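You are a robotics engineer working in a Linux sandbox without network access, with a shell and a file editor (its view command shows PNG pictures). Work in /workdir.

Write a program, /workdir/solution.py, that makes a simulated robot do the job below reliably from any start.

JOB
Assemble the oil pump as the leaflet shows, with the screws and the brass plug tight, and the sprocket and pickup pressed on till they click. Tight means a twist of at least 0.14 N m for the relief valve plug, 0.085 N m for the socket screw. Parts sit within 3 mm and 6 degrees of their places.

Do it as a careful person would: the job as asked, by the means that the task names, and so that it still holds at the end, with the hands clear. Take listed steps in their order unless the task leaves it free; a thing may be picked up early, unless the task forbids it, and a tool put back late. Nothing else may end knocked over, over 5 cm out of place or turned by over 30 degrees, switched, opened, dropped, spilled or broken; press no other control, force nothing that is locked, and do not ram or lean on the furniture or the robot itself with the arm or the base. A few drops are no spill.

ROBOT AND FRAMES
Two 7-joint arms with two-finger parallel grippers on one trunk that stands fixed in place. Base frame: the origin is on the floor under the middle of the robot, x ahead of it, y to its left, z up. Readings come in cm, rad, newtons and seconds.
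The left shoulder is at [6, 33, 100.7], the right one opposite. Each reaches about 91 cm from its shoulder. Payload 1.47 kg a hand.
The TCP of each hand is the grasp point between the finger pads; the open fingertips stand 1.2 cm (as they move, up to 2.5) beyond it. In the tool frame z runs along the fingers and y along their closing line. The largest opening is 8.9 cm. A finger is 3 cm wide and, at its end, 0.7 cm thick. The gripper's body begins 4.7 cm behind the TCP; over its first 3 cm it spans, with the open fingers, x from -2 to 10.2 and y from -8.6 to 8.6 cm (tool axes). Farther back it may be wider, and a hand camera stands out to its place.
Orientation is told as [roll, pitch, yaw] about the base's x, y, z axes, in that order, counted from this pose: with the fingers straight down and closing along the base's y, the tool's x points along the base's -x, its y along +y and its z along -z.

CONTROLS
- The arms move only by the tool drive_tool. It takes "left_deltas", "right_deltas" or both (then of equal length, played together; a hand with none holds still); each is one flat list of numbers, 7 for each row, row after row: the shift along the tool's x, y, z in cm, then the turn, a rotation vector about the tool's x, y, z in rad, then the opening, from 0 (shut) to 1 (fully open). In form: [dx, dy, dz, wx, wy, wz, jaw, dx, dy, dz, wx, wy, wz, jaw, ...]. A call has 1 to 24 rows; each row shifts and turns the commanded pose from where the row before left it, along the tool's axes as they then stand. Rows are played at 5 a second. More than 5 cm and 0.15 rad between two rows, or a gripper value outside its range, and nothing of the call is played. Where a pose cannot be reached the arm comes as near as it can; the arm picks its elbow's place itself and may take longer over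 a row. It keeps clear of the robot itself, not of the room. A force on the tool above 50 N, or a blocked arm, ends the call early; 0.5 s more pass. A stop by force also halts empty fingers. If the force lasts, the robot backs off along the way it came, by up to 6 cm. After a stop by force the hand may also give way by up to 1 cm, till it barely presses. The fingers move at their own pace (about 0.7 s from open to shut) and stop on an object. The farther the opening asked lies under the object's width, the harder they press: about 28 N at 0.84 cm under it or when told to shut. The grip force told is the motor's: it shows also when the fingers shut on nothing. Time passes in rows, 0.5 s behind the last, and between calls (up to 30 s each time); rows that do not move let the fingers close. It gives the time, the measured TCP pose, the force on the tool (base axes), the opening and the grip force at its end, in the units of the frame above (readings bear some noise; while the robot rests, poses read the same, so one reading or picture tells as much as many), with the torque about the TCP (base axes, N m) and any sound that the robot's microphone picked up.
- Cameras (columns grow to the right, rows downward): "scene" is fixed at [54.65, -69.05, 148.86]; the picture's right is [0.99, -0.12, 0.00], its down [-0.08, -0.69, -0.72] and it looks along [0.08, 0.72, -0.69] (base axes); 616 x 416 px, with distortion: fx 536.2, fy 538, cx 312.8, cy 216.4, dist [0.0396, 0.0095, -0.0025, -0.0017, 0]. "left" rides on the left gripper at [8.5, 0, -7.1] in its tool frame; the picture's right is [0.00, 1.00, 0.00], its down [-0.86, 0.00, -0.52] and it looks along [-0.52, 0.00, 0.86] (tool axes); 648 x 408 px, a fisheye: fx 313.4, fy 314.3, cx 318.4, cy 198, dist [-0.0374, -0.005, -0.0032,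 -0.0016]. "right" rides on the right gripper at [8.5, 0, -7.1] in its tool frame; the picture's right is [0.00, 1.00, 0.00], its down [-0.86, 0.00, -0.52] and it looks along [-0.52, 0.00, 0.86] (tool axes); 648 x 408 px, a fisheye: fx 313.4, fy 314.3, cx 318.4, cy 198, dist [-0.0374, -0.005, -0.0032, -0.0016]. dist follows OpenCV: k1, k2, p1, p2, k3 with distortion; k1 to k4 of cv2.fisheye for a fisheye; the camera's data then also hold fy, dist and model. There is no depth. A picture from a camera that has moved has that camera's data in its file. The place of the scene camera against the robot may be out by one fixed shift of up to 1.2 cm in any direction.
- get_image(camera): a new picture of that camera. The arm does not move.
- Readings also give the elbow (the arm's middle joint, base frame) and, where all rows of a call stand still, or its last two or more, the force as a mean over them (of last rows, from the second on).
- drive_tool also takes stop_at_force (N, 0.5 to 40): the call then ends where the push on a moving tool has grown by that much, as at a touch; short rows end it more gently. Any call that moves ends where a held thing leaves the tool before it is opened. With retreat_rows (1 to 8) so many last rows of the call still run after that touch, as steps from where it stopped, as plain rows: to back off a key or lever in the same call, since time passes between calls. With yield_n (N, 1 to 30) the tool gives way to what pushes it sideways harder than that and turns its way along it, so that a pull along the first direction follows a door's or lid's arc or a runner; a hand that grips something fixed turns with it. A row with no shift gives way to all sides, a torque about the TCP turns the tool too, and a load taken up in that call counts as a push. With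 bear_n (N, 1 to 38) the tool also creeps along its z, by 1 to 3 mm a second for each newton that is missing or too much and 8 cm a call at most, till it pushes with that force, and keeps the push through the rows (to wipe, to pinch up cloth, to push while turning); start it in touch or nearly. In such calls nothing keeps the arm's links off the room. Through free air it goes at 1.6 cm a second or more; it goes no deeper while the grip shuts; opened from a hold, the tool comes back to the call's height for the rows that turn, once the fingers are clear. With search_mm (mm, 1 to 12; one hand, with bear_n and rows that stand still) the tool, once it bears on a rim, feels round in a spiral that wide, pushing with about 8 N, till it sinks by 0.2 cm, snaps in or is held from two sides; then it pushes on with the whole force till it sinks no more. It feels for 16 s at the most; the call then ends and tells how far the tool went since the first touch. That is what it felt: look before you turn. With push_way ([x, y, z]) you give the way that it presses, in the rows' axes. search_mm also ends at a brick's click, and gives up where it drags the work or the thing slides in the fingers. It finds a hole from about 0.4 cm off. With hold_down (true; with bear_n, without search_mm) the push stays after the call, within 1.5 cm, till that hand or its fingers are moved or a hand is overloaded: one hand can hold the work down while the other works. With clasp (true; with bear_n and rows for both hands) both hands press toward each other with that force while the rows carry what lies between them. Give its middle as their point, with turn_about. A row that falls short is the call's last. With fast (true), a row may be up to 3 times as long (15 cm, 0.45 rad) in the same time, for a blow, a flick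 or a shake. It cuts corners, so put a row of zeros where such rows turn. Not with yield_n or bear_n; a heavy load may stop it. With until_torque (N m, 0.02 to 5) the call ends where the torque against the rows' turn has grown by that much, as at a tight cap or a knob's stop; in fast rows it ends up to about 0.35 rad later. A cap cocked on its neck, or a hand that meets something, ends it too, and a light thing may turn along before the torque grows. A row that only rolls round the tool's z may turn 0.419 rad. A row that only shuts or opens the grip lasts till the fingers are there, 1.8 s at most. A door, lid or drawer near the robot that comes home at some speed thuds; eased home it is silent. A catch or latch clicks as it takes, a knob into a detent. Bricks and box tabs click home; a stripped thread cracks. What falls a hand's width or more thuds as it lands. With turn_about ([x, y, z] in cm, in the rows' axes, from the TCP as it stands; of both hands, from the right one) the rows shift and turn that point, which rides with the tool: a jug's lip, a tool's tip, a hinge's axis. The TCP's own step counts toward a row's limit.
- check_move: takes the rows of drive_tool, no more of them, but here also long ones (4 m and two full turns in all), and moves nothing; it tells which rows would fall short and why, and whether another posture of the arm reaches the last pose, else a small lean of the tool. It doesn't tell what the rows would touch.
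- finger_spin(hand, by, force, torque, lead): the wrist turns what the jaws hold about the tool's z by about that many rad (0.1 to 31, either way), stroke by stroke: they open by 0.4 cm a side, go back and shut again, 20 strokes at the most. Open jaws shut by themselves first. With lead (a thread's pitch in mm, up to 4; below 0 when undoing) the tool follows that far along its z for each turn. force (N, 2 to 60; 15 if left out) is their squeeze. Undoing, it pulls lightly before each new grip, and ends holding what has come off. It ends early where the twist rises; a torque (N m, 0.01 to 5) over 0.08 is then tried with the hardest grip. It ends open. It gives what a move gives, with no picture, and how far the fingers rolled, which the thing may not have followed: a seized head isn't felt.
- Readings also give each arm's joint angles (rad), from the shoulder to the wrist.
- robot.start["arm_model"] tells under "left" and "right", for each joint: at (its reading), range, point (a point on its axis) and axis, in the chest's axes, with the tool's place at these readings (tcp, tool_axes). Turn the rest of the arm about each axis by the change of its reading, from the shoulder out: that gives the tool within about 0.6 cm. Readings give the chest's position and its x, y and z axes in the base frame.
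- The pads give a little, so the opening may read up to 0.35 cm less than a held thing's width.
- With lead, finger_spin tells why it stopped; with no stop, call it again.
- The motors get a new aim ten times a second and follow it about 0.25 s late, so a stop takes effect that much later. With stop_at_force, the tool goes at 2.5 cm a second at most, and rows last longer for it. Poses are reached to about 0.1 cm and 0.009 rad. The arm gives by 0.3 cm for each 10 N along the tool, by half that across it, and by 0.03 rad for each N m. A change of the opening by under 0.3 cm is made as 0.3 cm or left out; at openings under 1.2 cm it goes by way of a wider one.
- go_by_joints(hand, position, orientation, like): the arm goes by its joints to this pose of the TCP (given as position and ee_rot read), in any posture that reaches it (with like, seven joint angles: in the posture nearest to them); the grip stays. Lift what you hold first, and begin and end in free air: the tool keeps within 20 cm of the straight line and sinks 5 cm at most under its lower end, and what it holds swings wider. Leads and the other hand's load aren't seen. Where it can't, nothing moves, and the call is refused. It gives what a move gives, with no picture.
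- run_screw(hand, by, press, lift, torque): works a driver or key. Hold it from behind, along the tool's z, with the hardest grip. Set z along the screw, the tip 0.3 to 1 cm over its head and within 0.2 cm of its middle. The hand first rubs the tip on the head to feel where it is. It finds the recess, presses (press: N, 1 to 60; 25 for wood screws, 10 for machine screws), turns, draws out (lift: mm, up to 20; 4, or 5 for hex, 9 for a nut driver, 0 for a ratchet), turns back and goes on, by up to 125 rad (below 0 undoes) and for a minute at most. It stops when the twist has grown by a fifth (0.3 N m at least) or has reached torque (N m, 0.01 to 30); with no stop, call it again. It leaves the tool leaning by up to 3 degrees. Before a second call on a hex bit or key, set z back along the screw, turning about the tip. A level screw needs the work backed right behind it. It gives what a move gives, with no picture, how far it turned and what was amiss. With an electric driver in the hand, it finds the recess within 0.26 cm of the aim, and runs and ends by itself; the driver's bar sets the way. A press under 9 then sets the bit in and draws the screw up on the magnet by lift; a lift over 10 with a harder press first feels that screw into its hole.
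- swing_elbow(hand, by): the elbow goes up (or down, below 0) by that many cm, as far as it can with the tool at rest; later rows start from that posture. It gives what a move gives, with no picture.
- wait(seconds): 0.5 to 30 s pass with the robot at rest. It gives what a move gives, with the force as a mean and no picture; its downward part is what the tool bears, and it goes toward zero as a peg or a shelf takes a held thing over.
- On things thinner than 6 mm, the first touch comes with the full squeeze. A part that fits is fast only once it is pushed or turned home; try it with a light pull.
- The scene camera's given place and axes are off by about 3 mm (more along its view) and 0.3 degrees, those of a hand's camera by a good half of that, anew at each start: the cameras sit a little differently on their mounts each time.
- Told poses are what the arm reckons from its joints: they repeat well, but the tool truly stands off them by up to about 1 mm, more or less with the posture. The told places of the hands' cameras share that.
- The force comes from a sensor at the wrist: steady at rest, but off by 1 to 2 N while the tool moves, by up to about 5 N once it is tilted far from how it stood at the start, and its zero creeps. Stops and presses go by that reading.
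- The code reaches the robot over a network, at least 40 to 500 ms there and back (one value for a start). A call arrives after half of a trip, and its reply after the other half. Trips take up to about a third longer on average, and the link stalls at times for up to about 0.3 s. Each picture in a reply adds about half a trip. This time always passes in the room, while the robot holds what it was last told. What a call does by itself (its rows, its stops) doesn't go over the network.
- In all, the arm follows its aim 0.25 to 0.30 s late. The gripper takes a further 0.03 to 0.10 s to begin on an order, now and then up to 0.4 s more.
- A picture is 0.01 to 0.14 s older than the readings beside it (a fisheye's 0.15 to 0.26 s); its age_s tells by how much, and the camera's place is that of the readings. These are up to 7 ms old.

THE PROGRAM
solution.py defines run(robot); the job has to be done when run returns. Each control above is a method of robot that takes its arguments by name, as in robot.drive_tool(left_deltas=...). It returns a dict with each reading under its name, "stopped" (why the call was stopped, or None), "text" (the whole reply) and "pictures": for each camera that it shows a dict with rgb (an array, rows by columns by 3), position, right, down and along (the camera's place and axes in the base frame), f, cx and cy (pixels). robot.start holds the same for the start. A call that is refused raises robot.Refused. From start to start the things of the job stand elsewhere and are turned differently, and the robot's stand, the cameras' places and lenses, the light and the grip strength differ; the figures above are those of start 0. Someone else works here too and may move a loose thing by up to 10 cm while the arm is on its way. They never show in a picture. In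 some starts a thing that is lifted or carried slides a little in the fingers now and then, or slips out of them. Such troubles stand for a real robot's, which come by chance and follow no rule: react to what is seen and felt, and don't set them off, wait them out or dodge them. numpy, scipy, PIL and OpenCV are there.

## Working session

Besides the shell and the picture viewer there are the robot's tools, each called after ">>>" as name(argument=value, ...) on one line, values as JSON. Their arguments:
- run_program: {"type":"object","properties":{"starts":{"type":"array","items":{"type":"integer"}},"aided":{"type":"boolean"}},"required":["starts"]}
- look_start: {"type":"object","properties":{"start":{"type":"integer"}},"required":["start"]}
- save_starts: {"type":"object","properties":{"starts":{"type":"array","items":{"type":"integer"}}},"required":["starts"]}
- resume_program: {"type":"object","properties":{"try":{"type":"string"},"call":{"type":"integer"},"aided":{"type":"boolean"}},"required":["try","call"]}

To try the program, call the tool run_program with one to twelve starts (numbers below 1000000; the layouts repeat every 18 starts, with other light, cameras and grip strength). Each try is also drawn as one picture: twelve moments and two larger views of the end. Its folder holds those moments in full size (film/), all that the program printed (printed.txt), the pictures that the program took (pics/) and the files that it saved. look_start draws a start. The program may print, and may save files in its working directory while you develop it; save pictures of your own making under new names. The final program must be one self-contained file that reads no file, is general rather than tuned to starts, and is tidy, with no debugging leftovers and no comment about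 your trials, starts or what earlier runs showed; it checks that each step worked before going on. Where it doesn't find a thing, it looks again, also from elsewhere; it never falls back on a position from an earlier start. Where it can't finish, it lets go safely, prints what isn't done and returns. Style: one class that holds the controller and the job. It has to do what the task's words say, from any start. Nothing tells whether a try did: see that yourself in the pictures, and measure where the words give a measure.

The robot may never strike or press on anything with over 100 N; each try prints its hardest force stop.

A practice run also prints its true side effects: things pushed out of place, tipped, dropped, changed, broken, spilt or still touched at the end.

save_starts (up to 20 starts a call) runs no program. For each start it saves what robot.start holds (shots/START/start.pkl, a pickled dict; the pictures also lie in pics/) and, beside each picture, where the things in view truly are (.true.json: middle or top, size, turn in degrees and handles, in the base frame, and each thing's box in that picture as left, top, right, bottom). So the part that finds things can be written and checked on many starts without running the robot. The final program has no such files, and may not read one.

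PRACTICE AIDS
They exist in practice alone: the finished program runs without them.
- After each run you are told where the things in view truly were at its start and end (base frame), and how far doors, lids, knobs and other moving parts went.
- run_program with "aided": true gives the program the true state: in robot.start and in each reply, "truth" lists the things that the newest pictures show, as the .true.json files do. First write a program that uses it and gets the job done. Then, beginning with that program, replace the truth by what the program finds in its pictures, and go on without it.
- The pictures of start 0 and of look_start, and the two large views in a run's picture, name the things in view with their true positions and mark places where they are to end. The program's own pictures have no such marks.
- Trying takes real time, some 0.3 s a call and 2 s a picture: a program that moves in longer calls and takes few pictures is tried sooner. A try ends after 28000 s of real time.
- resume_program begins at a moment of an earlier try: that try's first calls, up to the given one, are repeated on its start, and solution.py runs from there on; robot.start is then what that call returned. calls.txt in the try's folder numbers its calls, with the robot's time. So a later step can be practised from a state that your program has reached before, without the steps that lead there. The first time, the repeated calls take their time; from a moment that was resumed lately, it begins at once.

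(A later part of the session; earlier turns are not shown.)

>>> run_program(starts=[147,148,149,150,151,152,153,154,155,156,157,158], aided=true)

```text
start 147: the program ran to its end; ended at 3153 s after 1607 calls; force stops 0; side effects: none; picture: runs/046_start147/film.png
truly, at the start (base frame, cm): pump housing middle [69.2, -1.1, 76.7], turned -57.0 degrees; dowel pin middle [59.0, 23.0, 75.9], turned -90.0 degrees; dowel pin middle [59.0, 19.0, 75.9], turned -90.0 degrees; idler spindle middle [59.0, 14.5, 76.2], turned -90.0 degrees; idler gear middle [73.4, 10.5, 75.1], turned -96.0 degrees; drive gear middle [64.0, 14.5, 78.2], turned -90.0 degrees; relief plunger middle [64.0, 23.0, 75.6], turned -90.0 degrees; relief spring middle [64.0, 19.0, 75.8], turned -90.0 degrees; pump cover middle [72.4, 21.1, 75.3], turned -84.0 degrees; socket screw middle [58.9, -18.1, 75.8], turned -90.0 degrees; socket screw middle [58.9, -21.7, 75.8], turned -90.0 degrees; socket screw middle [58.9, -25.3, 75.8], turned -90.0 degrees; socket screw middle [58.9, -28.9, 75.8], turned -90.0 degrees; relief valve plug middle [63.9, -18.7, 75.8], turned -90.0 degrees; drive sprocket middle [75.4, -16.2, 74.8], turned -91.0 degrees; oil pickup middle [63.9, -23.9, 77.9], turned -90.0 degrees
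truly, at the end (base frame, cm): pump housing middle [60.2, -2.4, 76.7], turned -89.0 degrees; dowel pin middle [59.0, 23.0, 75.9], turned -90.0 degrees; dowel pin middle [59.0, 19.0, 75.9], turned -90.0 degrees; idler spindle middle [60.3, -2.7, 75.8], turned -101.0 degrees; idler gear middle [60.3, -2.7, 76.3], turned -151.0 degrees; drive gear middle [59.9, 2.1, 78.0], turned 12.0 degrees; relief plunger middle [64.0, 23.0, 75.6], turned -90.0 degrees; relief spring middle [64.0, 19.0, 75.8], turned -90.0 degrees; pump cover middle [72.4, 21.1, 75.3], turned -84.0 degrees; socket screw middle [58.9, -18.1, 75.8], turned -90.0 degrees; socket screw middle [58.9, -21.7, 75.8], turned -90.0 degrees; socket screw middle [58.9, -25.3, 75.8], turned -90.0 degrees; socket screw middle [58.9, -28.9, 75.8], turned -90.0 degrees; relief valve plug middle [63.9, -18.7, 75.8], turned -90.0 degrees; drive sprocket middle [75.4, -16.2, 74.8], turned -91.0 degrees; oil pickup middle [63.9, -23.9, 77.9], turned -90.0 degrees
FAIL ['fit the drive gear: the drive gear stands -0.5 cm off its seat (367)', 'fit the drive gear: the drive gear stands -0.5 cm off its seat (944)', 'fit the drive gear: the left hand did not get hold of the drive gear (1379)', 'fit the drive gear: the left hand did not get hold of the drive gear (1493)', 'fit the drive gear: the left hand did not get hold of the drive gear (1607)']

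start 148: the program ran to its end; ended at 1739 s after 1012 calls; force stops 0; side effects: none; picture: runs/046_start148/film.png
truly, at the start (base frame, cm): pump housing middle [74.3, -2.7, 76.7], turned -114.0 degrees; dowel pin middle [59.0, 23.0, 75.9], turned -90.0 degrees; dowel pin middle [59.0, 19.0, 75.9], turned -90.0 degrees; idler spindle middle [59.0, 14.5, 76.2], turned -90.0 degrees; idler gear middle [64.7, 5.0, 75.1], turned -96.0 degrees; drive gear middle [64.0, 14.5, 78.2], turned -90.0 degrees; relief plunger middle [64.0, 22.9, 75.6], turned -84.0 degrees; relief spring middle [64.0, 19.0, 75.8], turned -90.0 degrees; pump cover middle [77.3, 24.7, 75.3], turned -75.0 degrees; socket screw middle [58.9, -18.1, 75.8], turned -90.0 degrees; socket screw middle [58.9, -21.7, 75.8], turned -90.0 degrees; socket screw middle [58.9, -25.3, 75.8], turned -90.0 degrees; socket screw middle [58.9, -28.9, 75.8], turned -90.0 degrees; relief valve plug middle [63.9, -18.7, 75.8], turned -90.0 degrees; drive sprocket middle [64.3, -3.2, 74.8], turned -121.0 degrees; oil pickup middle [63.9, -23.9, 77.9], turned -90.0 degrees
truly, at the end (base frame, cm): pump housing middle [60.8, -2.7, 76.7], turned -96.0 degrees; dowel pin middle [61.3, 3.0, 77.6], turned -107.0 degrees; dowel pin middle [60.4, -5.7, 77.6], turned -102.0 degrees; idler spindle middle [60.7, -3.0, 75.8], turned -97.0 degrees; idler gear middle [60.7, -3.0, 76.3], turned -95.0 degrees; drive gear middle [61.1, 0.2, 77.9], turned -77.0 degrees; pump cover middle [60.9, -1.4, 78.7], turned -96.0 degrees; socket screw middle [63.0, -5.9, 77.7], turned -114.0 degrees; socket screw middle [58.8, 3.1, 77.7], turned -114.0 degrees; socket screw middle [63.8, 2.7, 77.7], turned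 -114.0 degrees; socket screw middle [58.0, -5.4, 77.7], turned -113.0 degrees; relief valve plug middle [60.2, -7.9, 79.7], turned -145.0 degrees; drive sprocket middle [61.1, 0.2, 81.0], turned 123.0 degrees; oil pickup middle [58.6, -2.5, 80.8], turned -95.0 degrees; t-handle hex key middle [75.5, -26.3, 79.7], turned -90.0 degrees; yellow scrap tray middle [72.5, 45.5, 75.5], turned -90.0 degrees
ALL DONE []

start 149: the program ran to its end; ended at 1709 s after 841 calls; force stops 0; side effects: none; picture: runs/046_start149/film.png
truly, at the start (base frame, cm): pump housing middle [73.8, -2.3, 76.7], turned -95.0 degrees; dowel pin middle [59.0, 23.0, 75.9], turned -90.0 degrees; dowel pin middle [59.0, 19.0, 75.9], turned -90.0 degrees; idler spindle middle [59.0, 14.5, 76.2], turned -90.0 degrees; idler gear middle [61.2, 3.8, 75.1], turned -72.0 degrees; drive gear middle [64.0, 14.5, 78.2], turned -90.0 degrees; relief plunger middle [64.0, 23.0, 75.6], turned -90.0 degrees; relief spring middle [64.0, 19.0, 75.8], turned -90.0 degrees; pump cover middle [75.7, 25.5, 75.3], turned -57.0 degrees; socket screw middle [58.9, -18.1, 75.8], turned -90.0 degrees; socket screw middle [58.9, -21.7, 75.8], turned -90.0 degrees; socket screw middle [58.9, -25.3, 75.8], turned -90.0 degrees; socket screw middle [58.9, -28.9, 75.8], turned -90.0 degrees; relief valve plug middle [63.9, -18.7, 75.8], turned -90.0 degrees; drive sprocket middle [79.5, -16.2, 74.8], turned -108.0 degrees; oil pickup middle [63.9, -23.9, 77.9], turned -90.0 degrees
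truly, at the end (base frame, cm): pump housing middle [60.3, -2.4, 76.7], turned -90.0 degrees; dowel pin middle [59.0, 23.0, 75.9], turned -90.0 degrees; dowel pin middle [59.0, 19.0, 75.9], turned -90.0 degrees; idler spindle middle [59.0, 14.5, 76.2], turned -90.0 degrees; idler gear middle [59.8, 8.2, 75.1], turned -72.0 degrees; drive gear middle [64.0, 14.5, 78.2], turned -90.0 degrees; relief plunger middle [64.0, 23.0, 75.6], turned -90.0 degrees; relief spring middle [64.0, 19.0, 75.8], turned -90.0 degrees; pump cover middle [75.7, 25.5, 75.3], turned -57.0 degrees; socket screw middle [58.9, -18.1, 75.8], turned -90.0 degrees; socket screw middle [58.9, -21.7, 75.8], turned -90.0 degrees; socket screw middle [58.9, -25.3, 75.8], turned -90.0 degrees; socket screw middle [58.9, -28.9, 75.8], turned -90.0 degrees; relief valve plug middle [63.9, -18.7, 75.8], turned -90.0 degrees; drive sprocket middle [79.5, -16.2, 74.8], turned -108.0 degrees; oil pickup middle [63.9, -23.9, 77.9], turned -90.0 degrees
FAIL ['fit the spindle: the left hand did not get hold of the spindle (101)', 'fit the spindle: the left hand did not get hold of the spindle (249)', 'fit the spindle: the left hand did not get hold of the spindle (397)', 'fit the spindle: the left hand did not get hold of the spindle (545)', 'fit the spindle: the left hand did not get hold of the spindle (693)', 'fit the spindle: the left hand did not get hold of the spindle (841)']

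start 150: the program ran to its end; ended at 1757 s after 966 calls; force stops 1, the hardest at 50 N; side effects: none; picture: runs/046_start150/film.png
truly, at the start (base frame, cm): pump housing middle [74.0, -4.7, 76.7], turned -86.0 degrees; dowel pin middle [59.0, 23.0, 75.9], turned -90.0 degrees; dowel pin middle [59.0, 19.0, 75.9], turned -90.0 degrees; idler spindle middle [59.0, 14.5, 76.2], turned -90.0 degrees; idler gear middle [65.0, 0.6, 75.1], turned -95.0 degrees; drive gear middle [64.0, 14.5, 78.2], turned -90.0 degrees; relief plunger middle [64.0, 23.0, 75.6], turned -90.0 degrees; relief spring middle [64.0, 19.0, 75.8], turned -90.0 degrees; pump cover middle [87.3, 19.1, 75.3], turned -57.0 degrees; socket screw middle [58.9, -18.1, 75.8], turned -90.0 degrees; socket screw middle [58.9, -21.7, 75.8], turned -90.0 degrees; socket screw middle [58.9, -25.3, 75.8], turned -90.0 degrees; socket screw middle [58.9, -28.9, 75.8], turned -90.0 degrees; relief valve plug middle [63.9, -18.7, 75.8], turned -90.0 degrees; drive sprocket middle [73.5, -17.6, 74.8], turned -97.0 degrees; oil pickup middle [63.9, -23.9, 77.9], turned -90.0 degrees
truly, at the end (base frame, cm): pump housing middle [60.8, -2.7, 76.7], turned -96.0 degrees; dowel pin middle [61.4, 3.0, 77.6], turned -96.0 degrees; dowel pin middle [60.5, -5.8, 77.6], turned -87.0 degrees; idler spindle middle [60.8, -3.0, 75.8], turned -94.0 degrees; idler gear middle [60.8, -2.9, 76.3], turned -96.0 degrees; drive gear middle [61.1, 0.2, 77.9], turned -79.0 degrees; pump cover middle [61.0, -1.4, 78.7], turned -96.0 degrees; socket screw middle [63.0, -5.9, 77.7], turned -114.0 degrees; socket screw middle [63.9, 2.7, 77.7], turned -115.0 degrees; socket screw middle [58.0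, -5.4, 77.7], turned -116.0 degrees; relief valve plug middle [60.3, -7.9, 79.7], turned -145.0 degrees; drive sprocket middle [61.1, 0.2, 81.0], turned 150.0 degrees; oil pickup middle [58.7, -2.5, 80.8], turned -96.0 degrees; t-handle hex key middle [75.6, -26.3, 79.7], turned -90.0 degrees; yellow scrap tray middle [72.5, 45.5, 75.5], turned -90.0 degrees
ALL DONE []

start 151: the program ran to its end; ended at 1854 s after 1063 calls; force stops 0; side effects: none; picture: runs/046_start151/film.png
truly, at the start (base frame, cm): pump housing middle [71.3, -4.2, 76.7], turned -69.0 degrees; dowel pin middle [59.0, 23.0, 75.9], turned -90.0 degrees; dowel pin middle [59.0, 19.0, 75.9], turned -90.0 degrees; idler spindle middle [59.0, 14.5, 76.2], turned -90.0 degrees; idler gear middle [64.4, 7.8, 75.1], turned -120.0 degrees; drive gear middle [64.0, 14.5, 78.2], turned -90.0 degrees; relief plunger middle [64.0, 23.0, 75.6], turned -90.0 degrees; relief spring middle [64.0, 19.0, 75.8], turned -90.0 degrees; pump cover middle [81.2, 20.9, 75.3], turned -101.0 degrees; socket screw middle [58.9, -18.1, 75.8], turned -90.0 degrees; socket screw middle [58.9, -21.7, 75.8], turned -90.0 degrees; socket screw middle [58.9, -25.3, 75.8], turned -90.0 degrees; socket screw middle [58.9, -28.9, 75.8], turned -90.0 degrees; relief valve plug middle [63.9, -18.7, 75.8], turned -90.0 degrees; drive sprocket middle [60.6, -12.6, 74.8], turned -100.0 degrees; oil pickup middle [63.9, -23.9, 77.9], turned -90.0 degrees
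truly, at the end (base frame, cm): pump housing middle [60.3, -2.5, 76.7], turned -93.0 degrees; dowel pin middle [60.6, 3.3, 77.6], turned -104.0 degrees; dowel pin middle [60.1, -5.5, 77.6], turned -104.0 degrees; idler spindle middle [60.3, -2.8, 75.8], turned -91.0 degrees; idler gear middle [60.3, -2.8, 76.3], turned 86.0 degrees; drive gear middle [60.5, 0.5, 77.9], turned -76.0 degrees; pump cover middle [60.4, -1.1, 78.7], turned -93.0 degrees; socket screw middle [62.6, -5.6, 77.7], turned -124.0 degrees; socket screw middle [63.1, 3.0, 77.7], turned -113.0 degrees; socket screw middle [57.7, -5.3, 77.7], turned 163.0 degrees; relief valve plug middle [60.0, -7.7, 79.7], turned -145.0 degrees; drive sprocket middle [60.5, 0.5, 81.0], turned -28.0 degrees; oil pickup middle [58.2, -2.4, 80.8], turned -93.0 degrees; t-handle hex key middle [75.6, -26.3, 79.7], turned -90.0 degrees; yellow scrap tray middle [72.5, 45.5, 75.5], turned -90.0 degrees
ALL DONE ['set screw 4: the screw slipped out of the right hand (525)']

start 152: the program ran to its end; ended at 1985 s after 975 calls; force stops 0; side effects: none; picture: runs/046_start152/film.png
truly, at the start (base frame, cm): pump housing middle [67.2, 0.6, 76.7], turned -83.0 degrees; dowel pin middle [59.0, 23.0, 75.9], turned -90.0 degrees; dowel pin middle [59.0, 19.0, 75.9], turned -90.0 degrees; idler spindle middle [59.0, 14.5, 76.2], turned -90.0 degrees; idler gear middle [75.9, 9.4, 75.1], turned -83.0 degrees; drive gear middle [64.0, 14.5, 78.2], turned -90.0 degrees; relief plunger middle [64.0, 23.0, 75.6], turned -90.0 degrees; relief spring middle [64.0, 19.0, 75.8], turned -90.0 degrees; pump cover middle [72.3, 27.0, 75.3], turned -70.0 degrees; socket screw middle [58.9, -18.1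, 75.8], turned -90.0 degrees; socket screw middle [58.9, -21.7, 75.8], turned -90.0 degrees; socket screw middle [58.9, -25.3, 75.8], turned -90.0 degrees; socket screw middle [58.9, -28.9, 75.8], turned -90.0 degrees; relief valve plug middle [63.9, -18.7, 75.8], turned -90.0 degrees; drive sprocket middle [79.4, -17.1, 74.8], turned -116.0 degrees; oil pickup middle [63.9, -23.9, 77.9], turned -90.0 degrees
truly, at the end (base frame, cm): pump housing middle [60.6, -2.6, 76.7], turned -95.0 degrees; dowel pin middle [61.1, 3.1, 77.6], turned -95.0 degrees; dowel pin middle [60.3, -5.6, 77.6], turned -106.0 degrees; idler spindle middle [60.6, -2.9, 75.8], turned -83.0 degrees; idler gear middle [60.6, -2.9, 76.3], turned 120.0 degrees; drive gear middle [60.8, 0.3, 77.9], turned -76.0 degrees; pump cover middle [60.7, -1.3, 78.7], turned -95.0 degrees; socket screw middle [62.8, -5.8, 77.7], turned -113.0 degrees; socket screw middle [63.6, 2.8, 77.7], turned -115.0 degrees; socket screw middle [57.8, -5.3, 77.7], turned -114.0 degrees; relief valve plug middle [60.1, -7.9, 79.7], turned -60.0 degrees; drive sprocket middle [60.8, 0.3, 81.0], turned 130.0 degrees; oil pickup middle [58.5, -2.5, 80.8], turned -95.0 degrees; t-handle hex key middle [75.4, -26.8, 79.7], turned -90.0 degrees; yellow scrap tray middle [72.5, 45.5, 75.5], turned -90.0 degrees
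ALL DONE []

start 153: the program ran to its end; ended at 1803 s after 950 calls; force stops 1, the hardest at 50 N; side effects: none; picture: runs/046_start153/film.png
truly, at the start (base frame, cm): pump housing middle [71.9, -0.3, 76.7], turned -126.0 degrees; dowel pin middle [59.0, 23.0, 75.9], turned -90.0 degrees; dowel pin middle [59.0, 19.0, 75.9], turned -90.0 degrees; idler spindle middle [59.0, 14.5, 76.2], turned -90.0 degrees; idler gear middle [70.4, 12.8, 75.1], turned -75.0 degrees; drive gear middle [64.0, 14.5, 78.2], turned -90.0 degrees; relief plunger middle [64.0, 23.0, 75.6], turned -90.0 degrees; relief spring middle [64.0, 19.0, 75.8], turned -90.0 degrees; pump cover middle [78.5, 21.9, 75.3], turned -90.0 degrees; socket screw middle [58.9, -18.1, 75.8], turned -90.0 degrees; socket screw middle [58.9, -21.7, 75.8], turned -90.0 degrees; socket screw middle [58.9, -25.3, 75.8], turned -90.0 degrees; socket screw middle [58.9, -28.9, 75.8], turned -90.0 degrees; relief valve plug middle [63.9, -18.7, 75.8], turned -90.0 degrees; drive sprocket middle [66.1, -13.6, 74.8], turned -82.0 degrees; oil pickup middle [63.9, -23.9, 77.9], turned -90.0 degrees
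truly, at the end (base frame, cm): pump housing middle [60.4, -3.0, 76.7], turned -93.0 degrees; dowel pin middle [60.7, 2.8, 77.6], turned -103.0 degrees; dowel pin middle [60.3, -6.0, 77.6], turned -103.0 degrees; idler spindle middle [60.4, -3.3, 75.8], turned -95.0 degrees; idler gear middle [60.4, -3.3, 76.3], turned 159.0 degrees; drive gear middle [60.6, 0.0, 77.9], turned -74.0 degrees; pump cover middle [60.5, -1.7, 78.7], turned -93.0 degrees; socket screw middle [62.8, -6.1, 77.7], turned -110.0 degrees; socket screw middle [58.2, 2.8, 77.7], turned -105.0 degrees; socket screw middle [63.2, 2.5, 77.7], turned -112.0 degrees; socket screw middle [57.8, -5.8, 77.7], turned -110.0 degrees; relief valve plug middle [60.2, -8.2, 79.7], turned -139.0 degrees; drive sprocket middle [60.6, 0.0, 81.0], turned -1.0 degrees; oil pickup middle [58.3, -3.0, 80.8], turned -93.0 degrees; t-handle hex key middle [75.4, -26.4, 79.7], turned -90.0 degrees; yellow scrap tray middle [72.5, 45.5, 75.5], turned -90.0 degrees
ALL DONE ['run down screw 3: the right arm was stopped on its way: stopped in row 1 (right hand): the force on the tool passed its limit at 50 N (the readings are from after the stop); the commanded pose is now the measured one (653)']

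start 154: the program ran to its end; ended at 1924 s after 923 calls; force stops 0; side effects: none; picture: runs/046_start154/film.png
truly, at the start (base frame, cm): pump housing middle [64.6, -1.1, 76.7], turned -81.0 degrees; dowel pin middle [59.0, 23.0, 75.9], turned -90.0 degrees; dowel pin middle [59.0, 19.0, 75.9], turned -90.0 degrees; idler spindle middle [59.0, 14.5, 76.2], turned -90.0 degrees; idler gear middle [78.1, 12.8, 75.1], turned -76.0 degrees; drive gear middle [64.0, 14.5, 78.2], turned -90.0 degrees; relief plunger middle [64.0, 23.0, 75.6], turned -90.0 degrees; relief spring middle [64.0, 19.0, 75.8], turned -90.0 degrees; pump cover middle [71.5, 22.1, 75.3], turned -90.0 degrees; socket screw middle [58.9, -18.1, 75.8], turned -90.0 degrees; socket screw middle [58.9, -21.7, 75.8], turned -90.0 degrees; socket screw middle [58.9, -25.3, 75.8], turned -90.0 degrees; socket screw middle [58.9, -28.9, 75.8], turned -90.0 degrees; relief valve plug middle [63.9, -18.7, 75.8], turned -90.0 degrees; drive sprocket middle [77.0, -9.8, 74.8], turned -72.0 degrees; oil pickup middle [63.9, -23.9, 77.9], turned -90.0 degrees
truly, at the end (base frame, cm): pump housing middle [60.6, -2.5, 76.7], turned -96.0 degrees; dowel pin middle [61.2, 3.3, 77.6], turned -97.0 degrees; dowel pin middle [60.2, -5.5, 77.6], turned -108.0 degrees; idler spindle middle [60.5, -2.7, 75.8], turned -96.0 degrees; idler gear middle [60.5, -2.7, 76.3], turned 119.0 degrees; drive gear middle [60.9, 0.5, 77.9], turned -78.0 degrees; pump cover middle [60.7, -1.1, 78.7], turned -96.0 degrees; socket screw middle [62.7, -5.7, 77.7], turned -115.0 degrees; socket screw middle [58.7, 3.4, 77.7], turned -116.0 degrees; socket screw middle [63.7, 2.9, 77.7], turned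 -115.0 degrees; socket screw middle [57.8, -5.1, 77.7], turned -116.0 degrees; relief valve plug middle [60.0, -7.7, 79.7], turned -145.0 degrees; drive sprocket middle [60.9, 0.5, 81.0], turned 175.0 degrees; oil pickup middle [58.5, -2.3, 80.8], turned -96.0 degrees; t-handle hex key middle [75.4, -26.3, 79.7], turned -90.0 degrees; yellow scrap tray middle [72.5, 45.5, 75.5], turned -90.0 degrees
ALL DONE []

start 155: the program ran to its end; ended at 1639 s after 977 calls; force stops 0; side effects: none; picture: runs/046_start155/film.png
truly, at the start (base frame, cm): pump housing middle [75.1, -3.3, 76.7], turned -89.0 degrees; dowel pin middle [59.0, 23.0, 75.9], turned -90.0 degrees; dowel pin middle [59.0, 19.0, 75.9], turned -90.0 degrees; idler spindle middle [59.0, 14.5, 76.2], turned -90.0 degrees; idler gear middle [60.6, 5.8, 75.1], turned -99.0 degrees; drive gear middle [64.0, 14.5, 78.2], turned -90.0 degrees; relief plunger middle [64.0, 23.0, 75.6], turned -90.0 degrees; relief spring middle [64.0, 19.0, 75.8], turned -90.0 degrees; pump cover middle [79.9, 24.9, 75.3], turned -90.0 degrees; socket screw middle [58.9, -18.1, 75.8], turned -90.0 degrees; socket screw middle [58.9, -21.7, 75.8], turned -90.0 degrees; socket screw middle [58.9, -25.3, 75.8], turned -90.0 degrees; socket screw middle [58.9, -28.9, 75.8], turned -90.0 degrees; relief valve plug middle [63.9, -18.7, 75.8], turned -90.0 degrees; drive sprocket middle [67.6, -10.3, 74.8], turned -106.0 degrees; oil pickup middle [63.9, -23.9, 77.9], turned -90.0 degrees
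truly, at the end (base frame, cm): pump housing middle [60.6, -2.3, 76.7], turned -94.0 degrees; dowel pin middle [60.9, 3.4, 77.6], turned -108.0 degrees; dowel pin middle [60.3, -5.4, 77.6], turned -104.0 degrees; idler spindle middle [60.6, -2.6, 75.8], turned -92.0 degrees; idler gear middle [60.6, -2.6, 76.3], turned -94.0 degrees; drive gear middle [60.7, 0.6, 77.9], turned -76.0 degrees; pump cover middle [60.6, -1.0, 78.7], turned -94.0 degrees; socket screw middle [62.9, -5.5, 77.7], turned -107.0 degrees; socket screw middle [63.4, 3.1, 77.7], turned -111.0 degrees; socket screw middle [57.9, -5.1, 77.7], turned -146.0 degrees; relief valve plug middle [60.2, -7.6, 79.7], turned -145.0 degrees; drive sprocket middle [60.7, 0.6, 81.0], turned 144.0 degrees; oil pickup middle [58.5, -2.2, 80.8], turned -94.0 degrees; t-handle hex key middle [75.5, -26.3, 79.7], turned -90.0 degrees; yellow scrap tray middle [72.5, 45.5, 75.5], turned -90.0 degrees
ALL DONE []

start 156: the program ran to its end; ended at 2035 s after 997 calls; force stops 0; side effects: none; picture: runs/046_start156/film.png
truly, at the start (base frame, cm): pump housing middle [74.4, -3.2, 76.7], turned -102.0 degrees; dowel pin middle [59.0, 23.0, 75.9], turned -90.0 degrees; dowel pin middle [59.0, 19.0, 75.9], turned -90.0 degrees; idler spindle middle [59.0, 14.5, 76.2], turned -90.0 degrees; idler gear middle [59.6, -3.0, 75.1], turned -117.0 degrees; drive gear middle [64.0, 14.5, 78.2], turned -90.0 degrees; relief plunger middle [64.0, 23.0, 75.6], turned -90.0 degrees; relief spring middle [64.0, 19.0, 75.8], turned -90.0 degrees; pump cover middle [74.5, 20.9, 75.3], turned -80.0 degrees; socket screw middle [58.9, -18.1, 75.8], turned -90.0 degrees; socket screw middle [58.9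, -21.7, 75.8], turned -90.0 degrees; socket screw middle [58.9, -25.3, 75.8], turned -90.0 degrees; socket screw middle [58.9, -28.9, 75.8], turned -90.0 degrees; relief valve plug middle [63.9, -18.7, 75.8], turned -90.0 degrees; drive sprocket middle [73.6, -16.1, 74.8], turned -90.0 degrees; oil pickup middle [63.9, -23.9, 77.9], turned -90.0 degrees
truly, at the end (base frame, cm): pump housing middle [60.6, -2.9, 76.7], turned -91.0 degrees; dowel pin middle [60.8, 2.9, 77.6], turned -91.0 degrees; dowel pin middle [60.5, -5.9, 77.6], turned -91.0 degrees; idler spindle middle [60.6, -3.2, 75.8], turned -93.0 degrees; idler gear middle [60.6, -3.1, 76.3], turned 53.0 degrees; drive gear middle [60.7, 0.1, 77.9], turned -73.0 degrees; pump cover middle [60.7, -1.5, 78.7], turned -91.0 degrees; socket screw middle [63.0, -5.9, 77.7], turned -119.0 degrees; socket screw middle [58.3, 2.8, 77.7], turned -129.0 degrees; socket screw middle [63.3, 2.7, 77.7], turned -108.0 degrees; socket screw middle [58.0, -5.8, 77.7], turned -110.0 degrees; relief valve plug middle [60.5, -8.1, 79.7], turned -172.0 degrees; drive sprocket middle [60.7, 0.1, 81.0], turned 152.0 degrees; oil pickup middle [58.5, -2.9, 80.8], turned -92.0 degrees; t-handle hex key middle [75.4, -26.8, 79.7], turned -90.0 degrees; yellow scrap tray middle [72.5, 45.5, 75.5], turned -90.0 degrees
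ALL DONE ['screw in the plug: the plug slipped out of the right hand (367)']

start 157: the program ran to its end; ended at 1824 s after 926 calls; force stops 0; side effects: none; picture: runs/046_start157/film.png
truly, at the start (base frame, cm): pump housing middle [69.7, -4.3, 76.7], turned -114.0 degrees; dowel pin middle [59.0, 23.0, 75.9], turned -90.0 degrees; dowel pin middle [59.0, 19.0, 75.9], turned -90.0 degrees; idler spindle middle [59.0, 14.5, 76.2], turned -90.0 degrees; idler gear middle [71.7, 9.1, 75.1], turned -63.0 degrees; drive gear middle [64.0, 14.5, 78.2], turned -90.0 degrees; relief plunger middle [64.0, 23.0, 75.6], turned -90.0 degrees; relief spring middle [64.0, 19.0, 75.8], turned -90.0 degrees; pump cover middle [72.2, 22.5, 75.3], turned -76.0 degrees; socket screw middle [58.9, -18.1, 75.8], turned -90.0 degrees; socket screw middle [58.9, -21.7, 75.8], turned -90.0 degrees; socket screw middle [58.9, -25.3, 75.8], turned -90.0 degrees; socket screw middle [58.9, -28.9, 75.8], turned -90.0 degrees; relief valve plug middle [63.9, -18.7, 75.8], turned -90.0 degrees; drive sprocket middle [73.8, -16.7, 74.8], turned -117.0 degrees; oil pickup middle [63.9, -23.9, 77.9], turned -90.0 degrees
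truly, at the end (base frame, cm): pump housing middle [60.9, -2.6, 76.7], turned -97.0 degrees; dowel pin middle [61.6, 3.1, 77.6], turned -109.0 degrees; dowel pin middle [60.6, -5.6, 77.6], turned -109.0 degrees; idler spindle middle [60.9, -2.9, 75.8], turned -97.0 degrees; idler gear middle [60.9, -2.9, 76.3], turned -60.0 degrees; drive gear middle [61.3, 0.3, 77.9], turned -79.0 degrees; pump cover middle [61.1, -1.3, 78.7], turned -97.0 degrees; socket screw middle [63.1, -5.9, 77.7], turned -117.0 degrees; socket screw middle [64.1, 2.7, 77.7], turned -117.0 degrees; socket screw middle [58.1, -5.3, 77.7], turned -116.0 degrees; relief valve plug middle [60.3, -7.9, 79.7], turned -148.0 degrees; drive sprocket middle [61.3, 0.3, 81.0], turned 122.0 degrees; oil pickup middle [58.9, -2.4, 80.8], turned -97.0 degrees; t-handle hex key middle [75.5, -26.3, 79.7], turned -90.0 degrees; yellow scrap tray middle [72.5, 45.5, 75.5], turned -90.0 degrees; pad pin middle [59.0, 60.7, 75.9], turned 0.0 degrees
ALL DONE []

start 158: the program ran to its end; ended at 2013 s after 1100 calls; force stops 0; side effects: none; picture: runs/046_start158/film.png
truly, at the start (base frame, cm): pump housing middle [72.6, -0.8, 76.7], turned -106.0 degrees; dowel pin middle [59.0, 23.0, 75.9], turned -90.0 degrees; dowel pin middle [59.0, 19.0, 75.9], turned -90.0 degrees; idler spindle middle [59.0, 14.5, 76.2], turned -90.0 degrees; idler gear middle [75.5, 13.2, 75.1], turned -58.0 degrees; drive gear middle [64.0, 14.5, 78.2], turned -90.0 degrees; relief plunger middle [64.0, 23.0, 75.6], turned -90.0 degrees; relief spring middle [64.0, 19.0, 75.8], turned -90.0 degrees; pump cover middle [74.9, 25.4, 75.3], turned -108.0 degrees; socket screw middle [58.9, -18.1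, 75.8], turned -90.0 degrees; socket screw middle [58.9, -21.7, 75.8], turned -90.0 degrees; socket screw middle [58.9, -25.3, 75.8], turned -90.0 degrees; socket screw middle [58.9, -28.9, 75.8], turned -90.0 degrees; relief valve plug middle [63.9, -18.7, 75.8], turned -90.0 degrees; drive sprocket middle [69.6, -14.6, 74.8], turned -77.0 degrees; oil pickup middle [63.9, -23.9, 77.9], turned -90.0 degrees
truly, at the end (base frame, cm): pump housing middle [60.3, -2.1, 76.7], turned -87.0 degrees; dowel pin middle [60.0, 3.6, 77.6], turned -76.0 degrees; dowel pin middle [60.4, -5.2, 77.6], turned -88.0 degrees; idler spindle middle [60.3, -2.4, 75.8], turned -80.0 degrees; idler gear middle [60.3, -2.3, 76.3], turned -42.0 degrees; drive gear middle [60.1, 0.9, 77.9], turned -79.0 degrees; pump cover middle [60.2, -0.8, 78.7], turned -87.0 degrees; socket screw middle [62.9, -4.9, 77.7], turned -83.0 degrees; socket screw middle [62.5, 3.7, 77.7], turned -129.0 degrees; socket screw middle [57.9, -5.2, 77.7], turned -102.0 degrees; relief valve plug middle [60.5, -7.3, 79.7], turned -138.0 degrees; drive sprocket middle [60.1, 0.9, 81.0], turned 131.0 degrees; oil pickup middle [58.2, -2.2, 80.8], turned -88.0 degrees; t-handle hex key middle [75.3, -26.3, 79.7], turned -89.0 degrees; yellow scrap tray middle [72.5, 45.5, 75.5], turned -90.0 degrees; pad pin middle [59.0, 60.7, 75.9], turned 0.0 degrees
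ALL DONE ['fit the drive gear: the drive gear slipped out of the left hand (157)', 'fit the drive gear: the left hand met something on its way down (207)']
```

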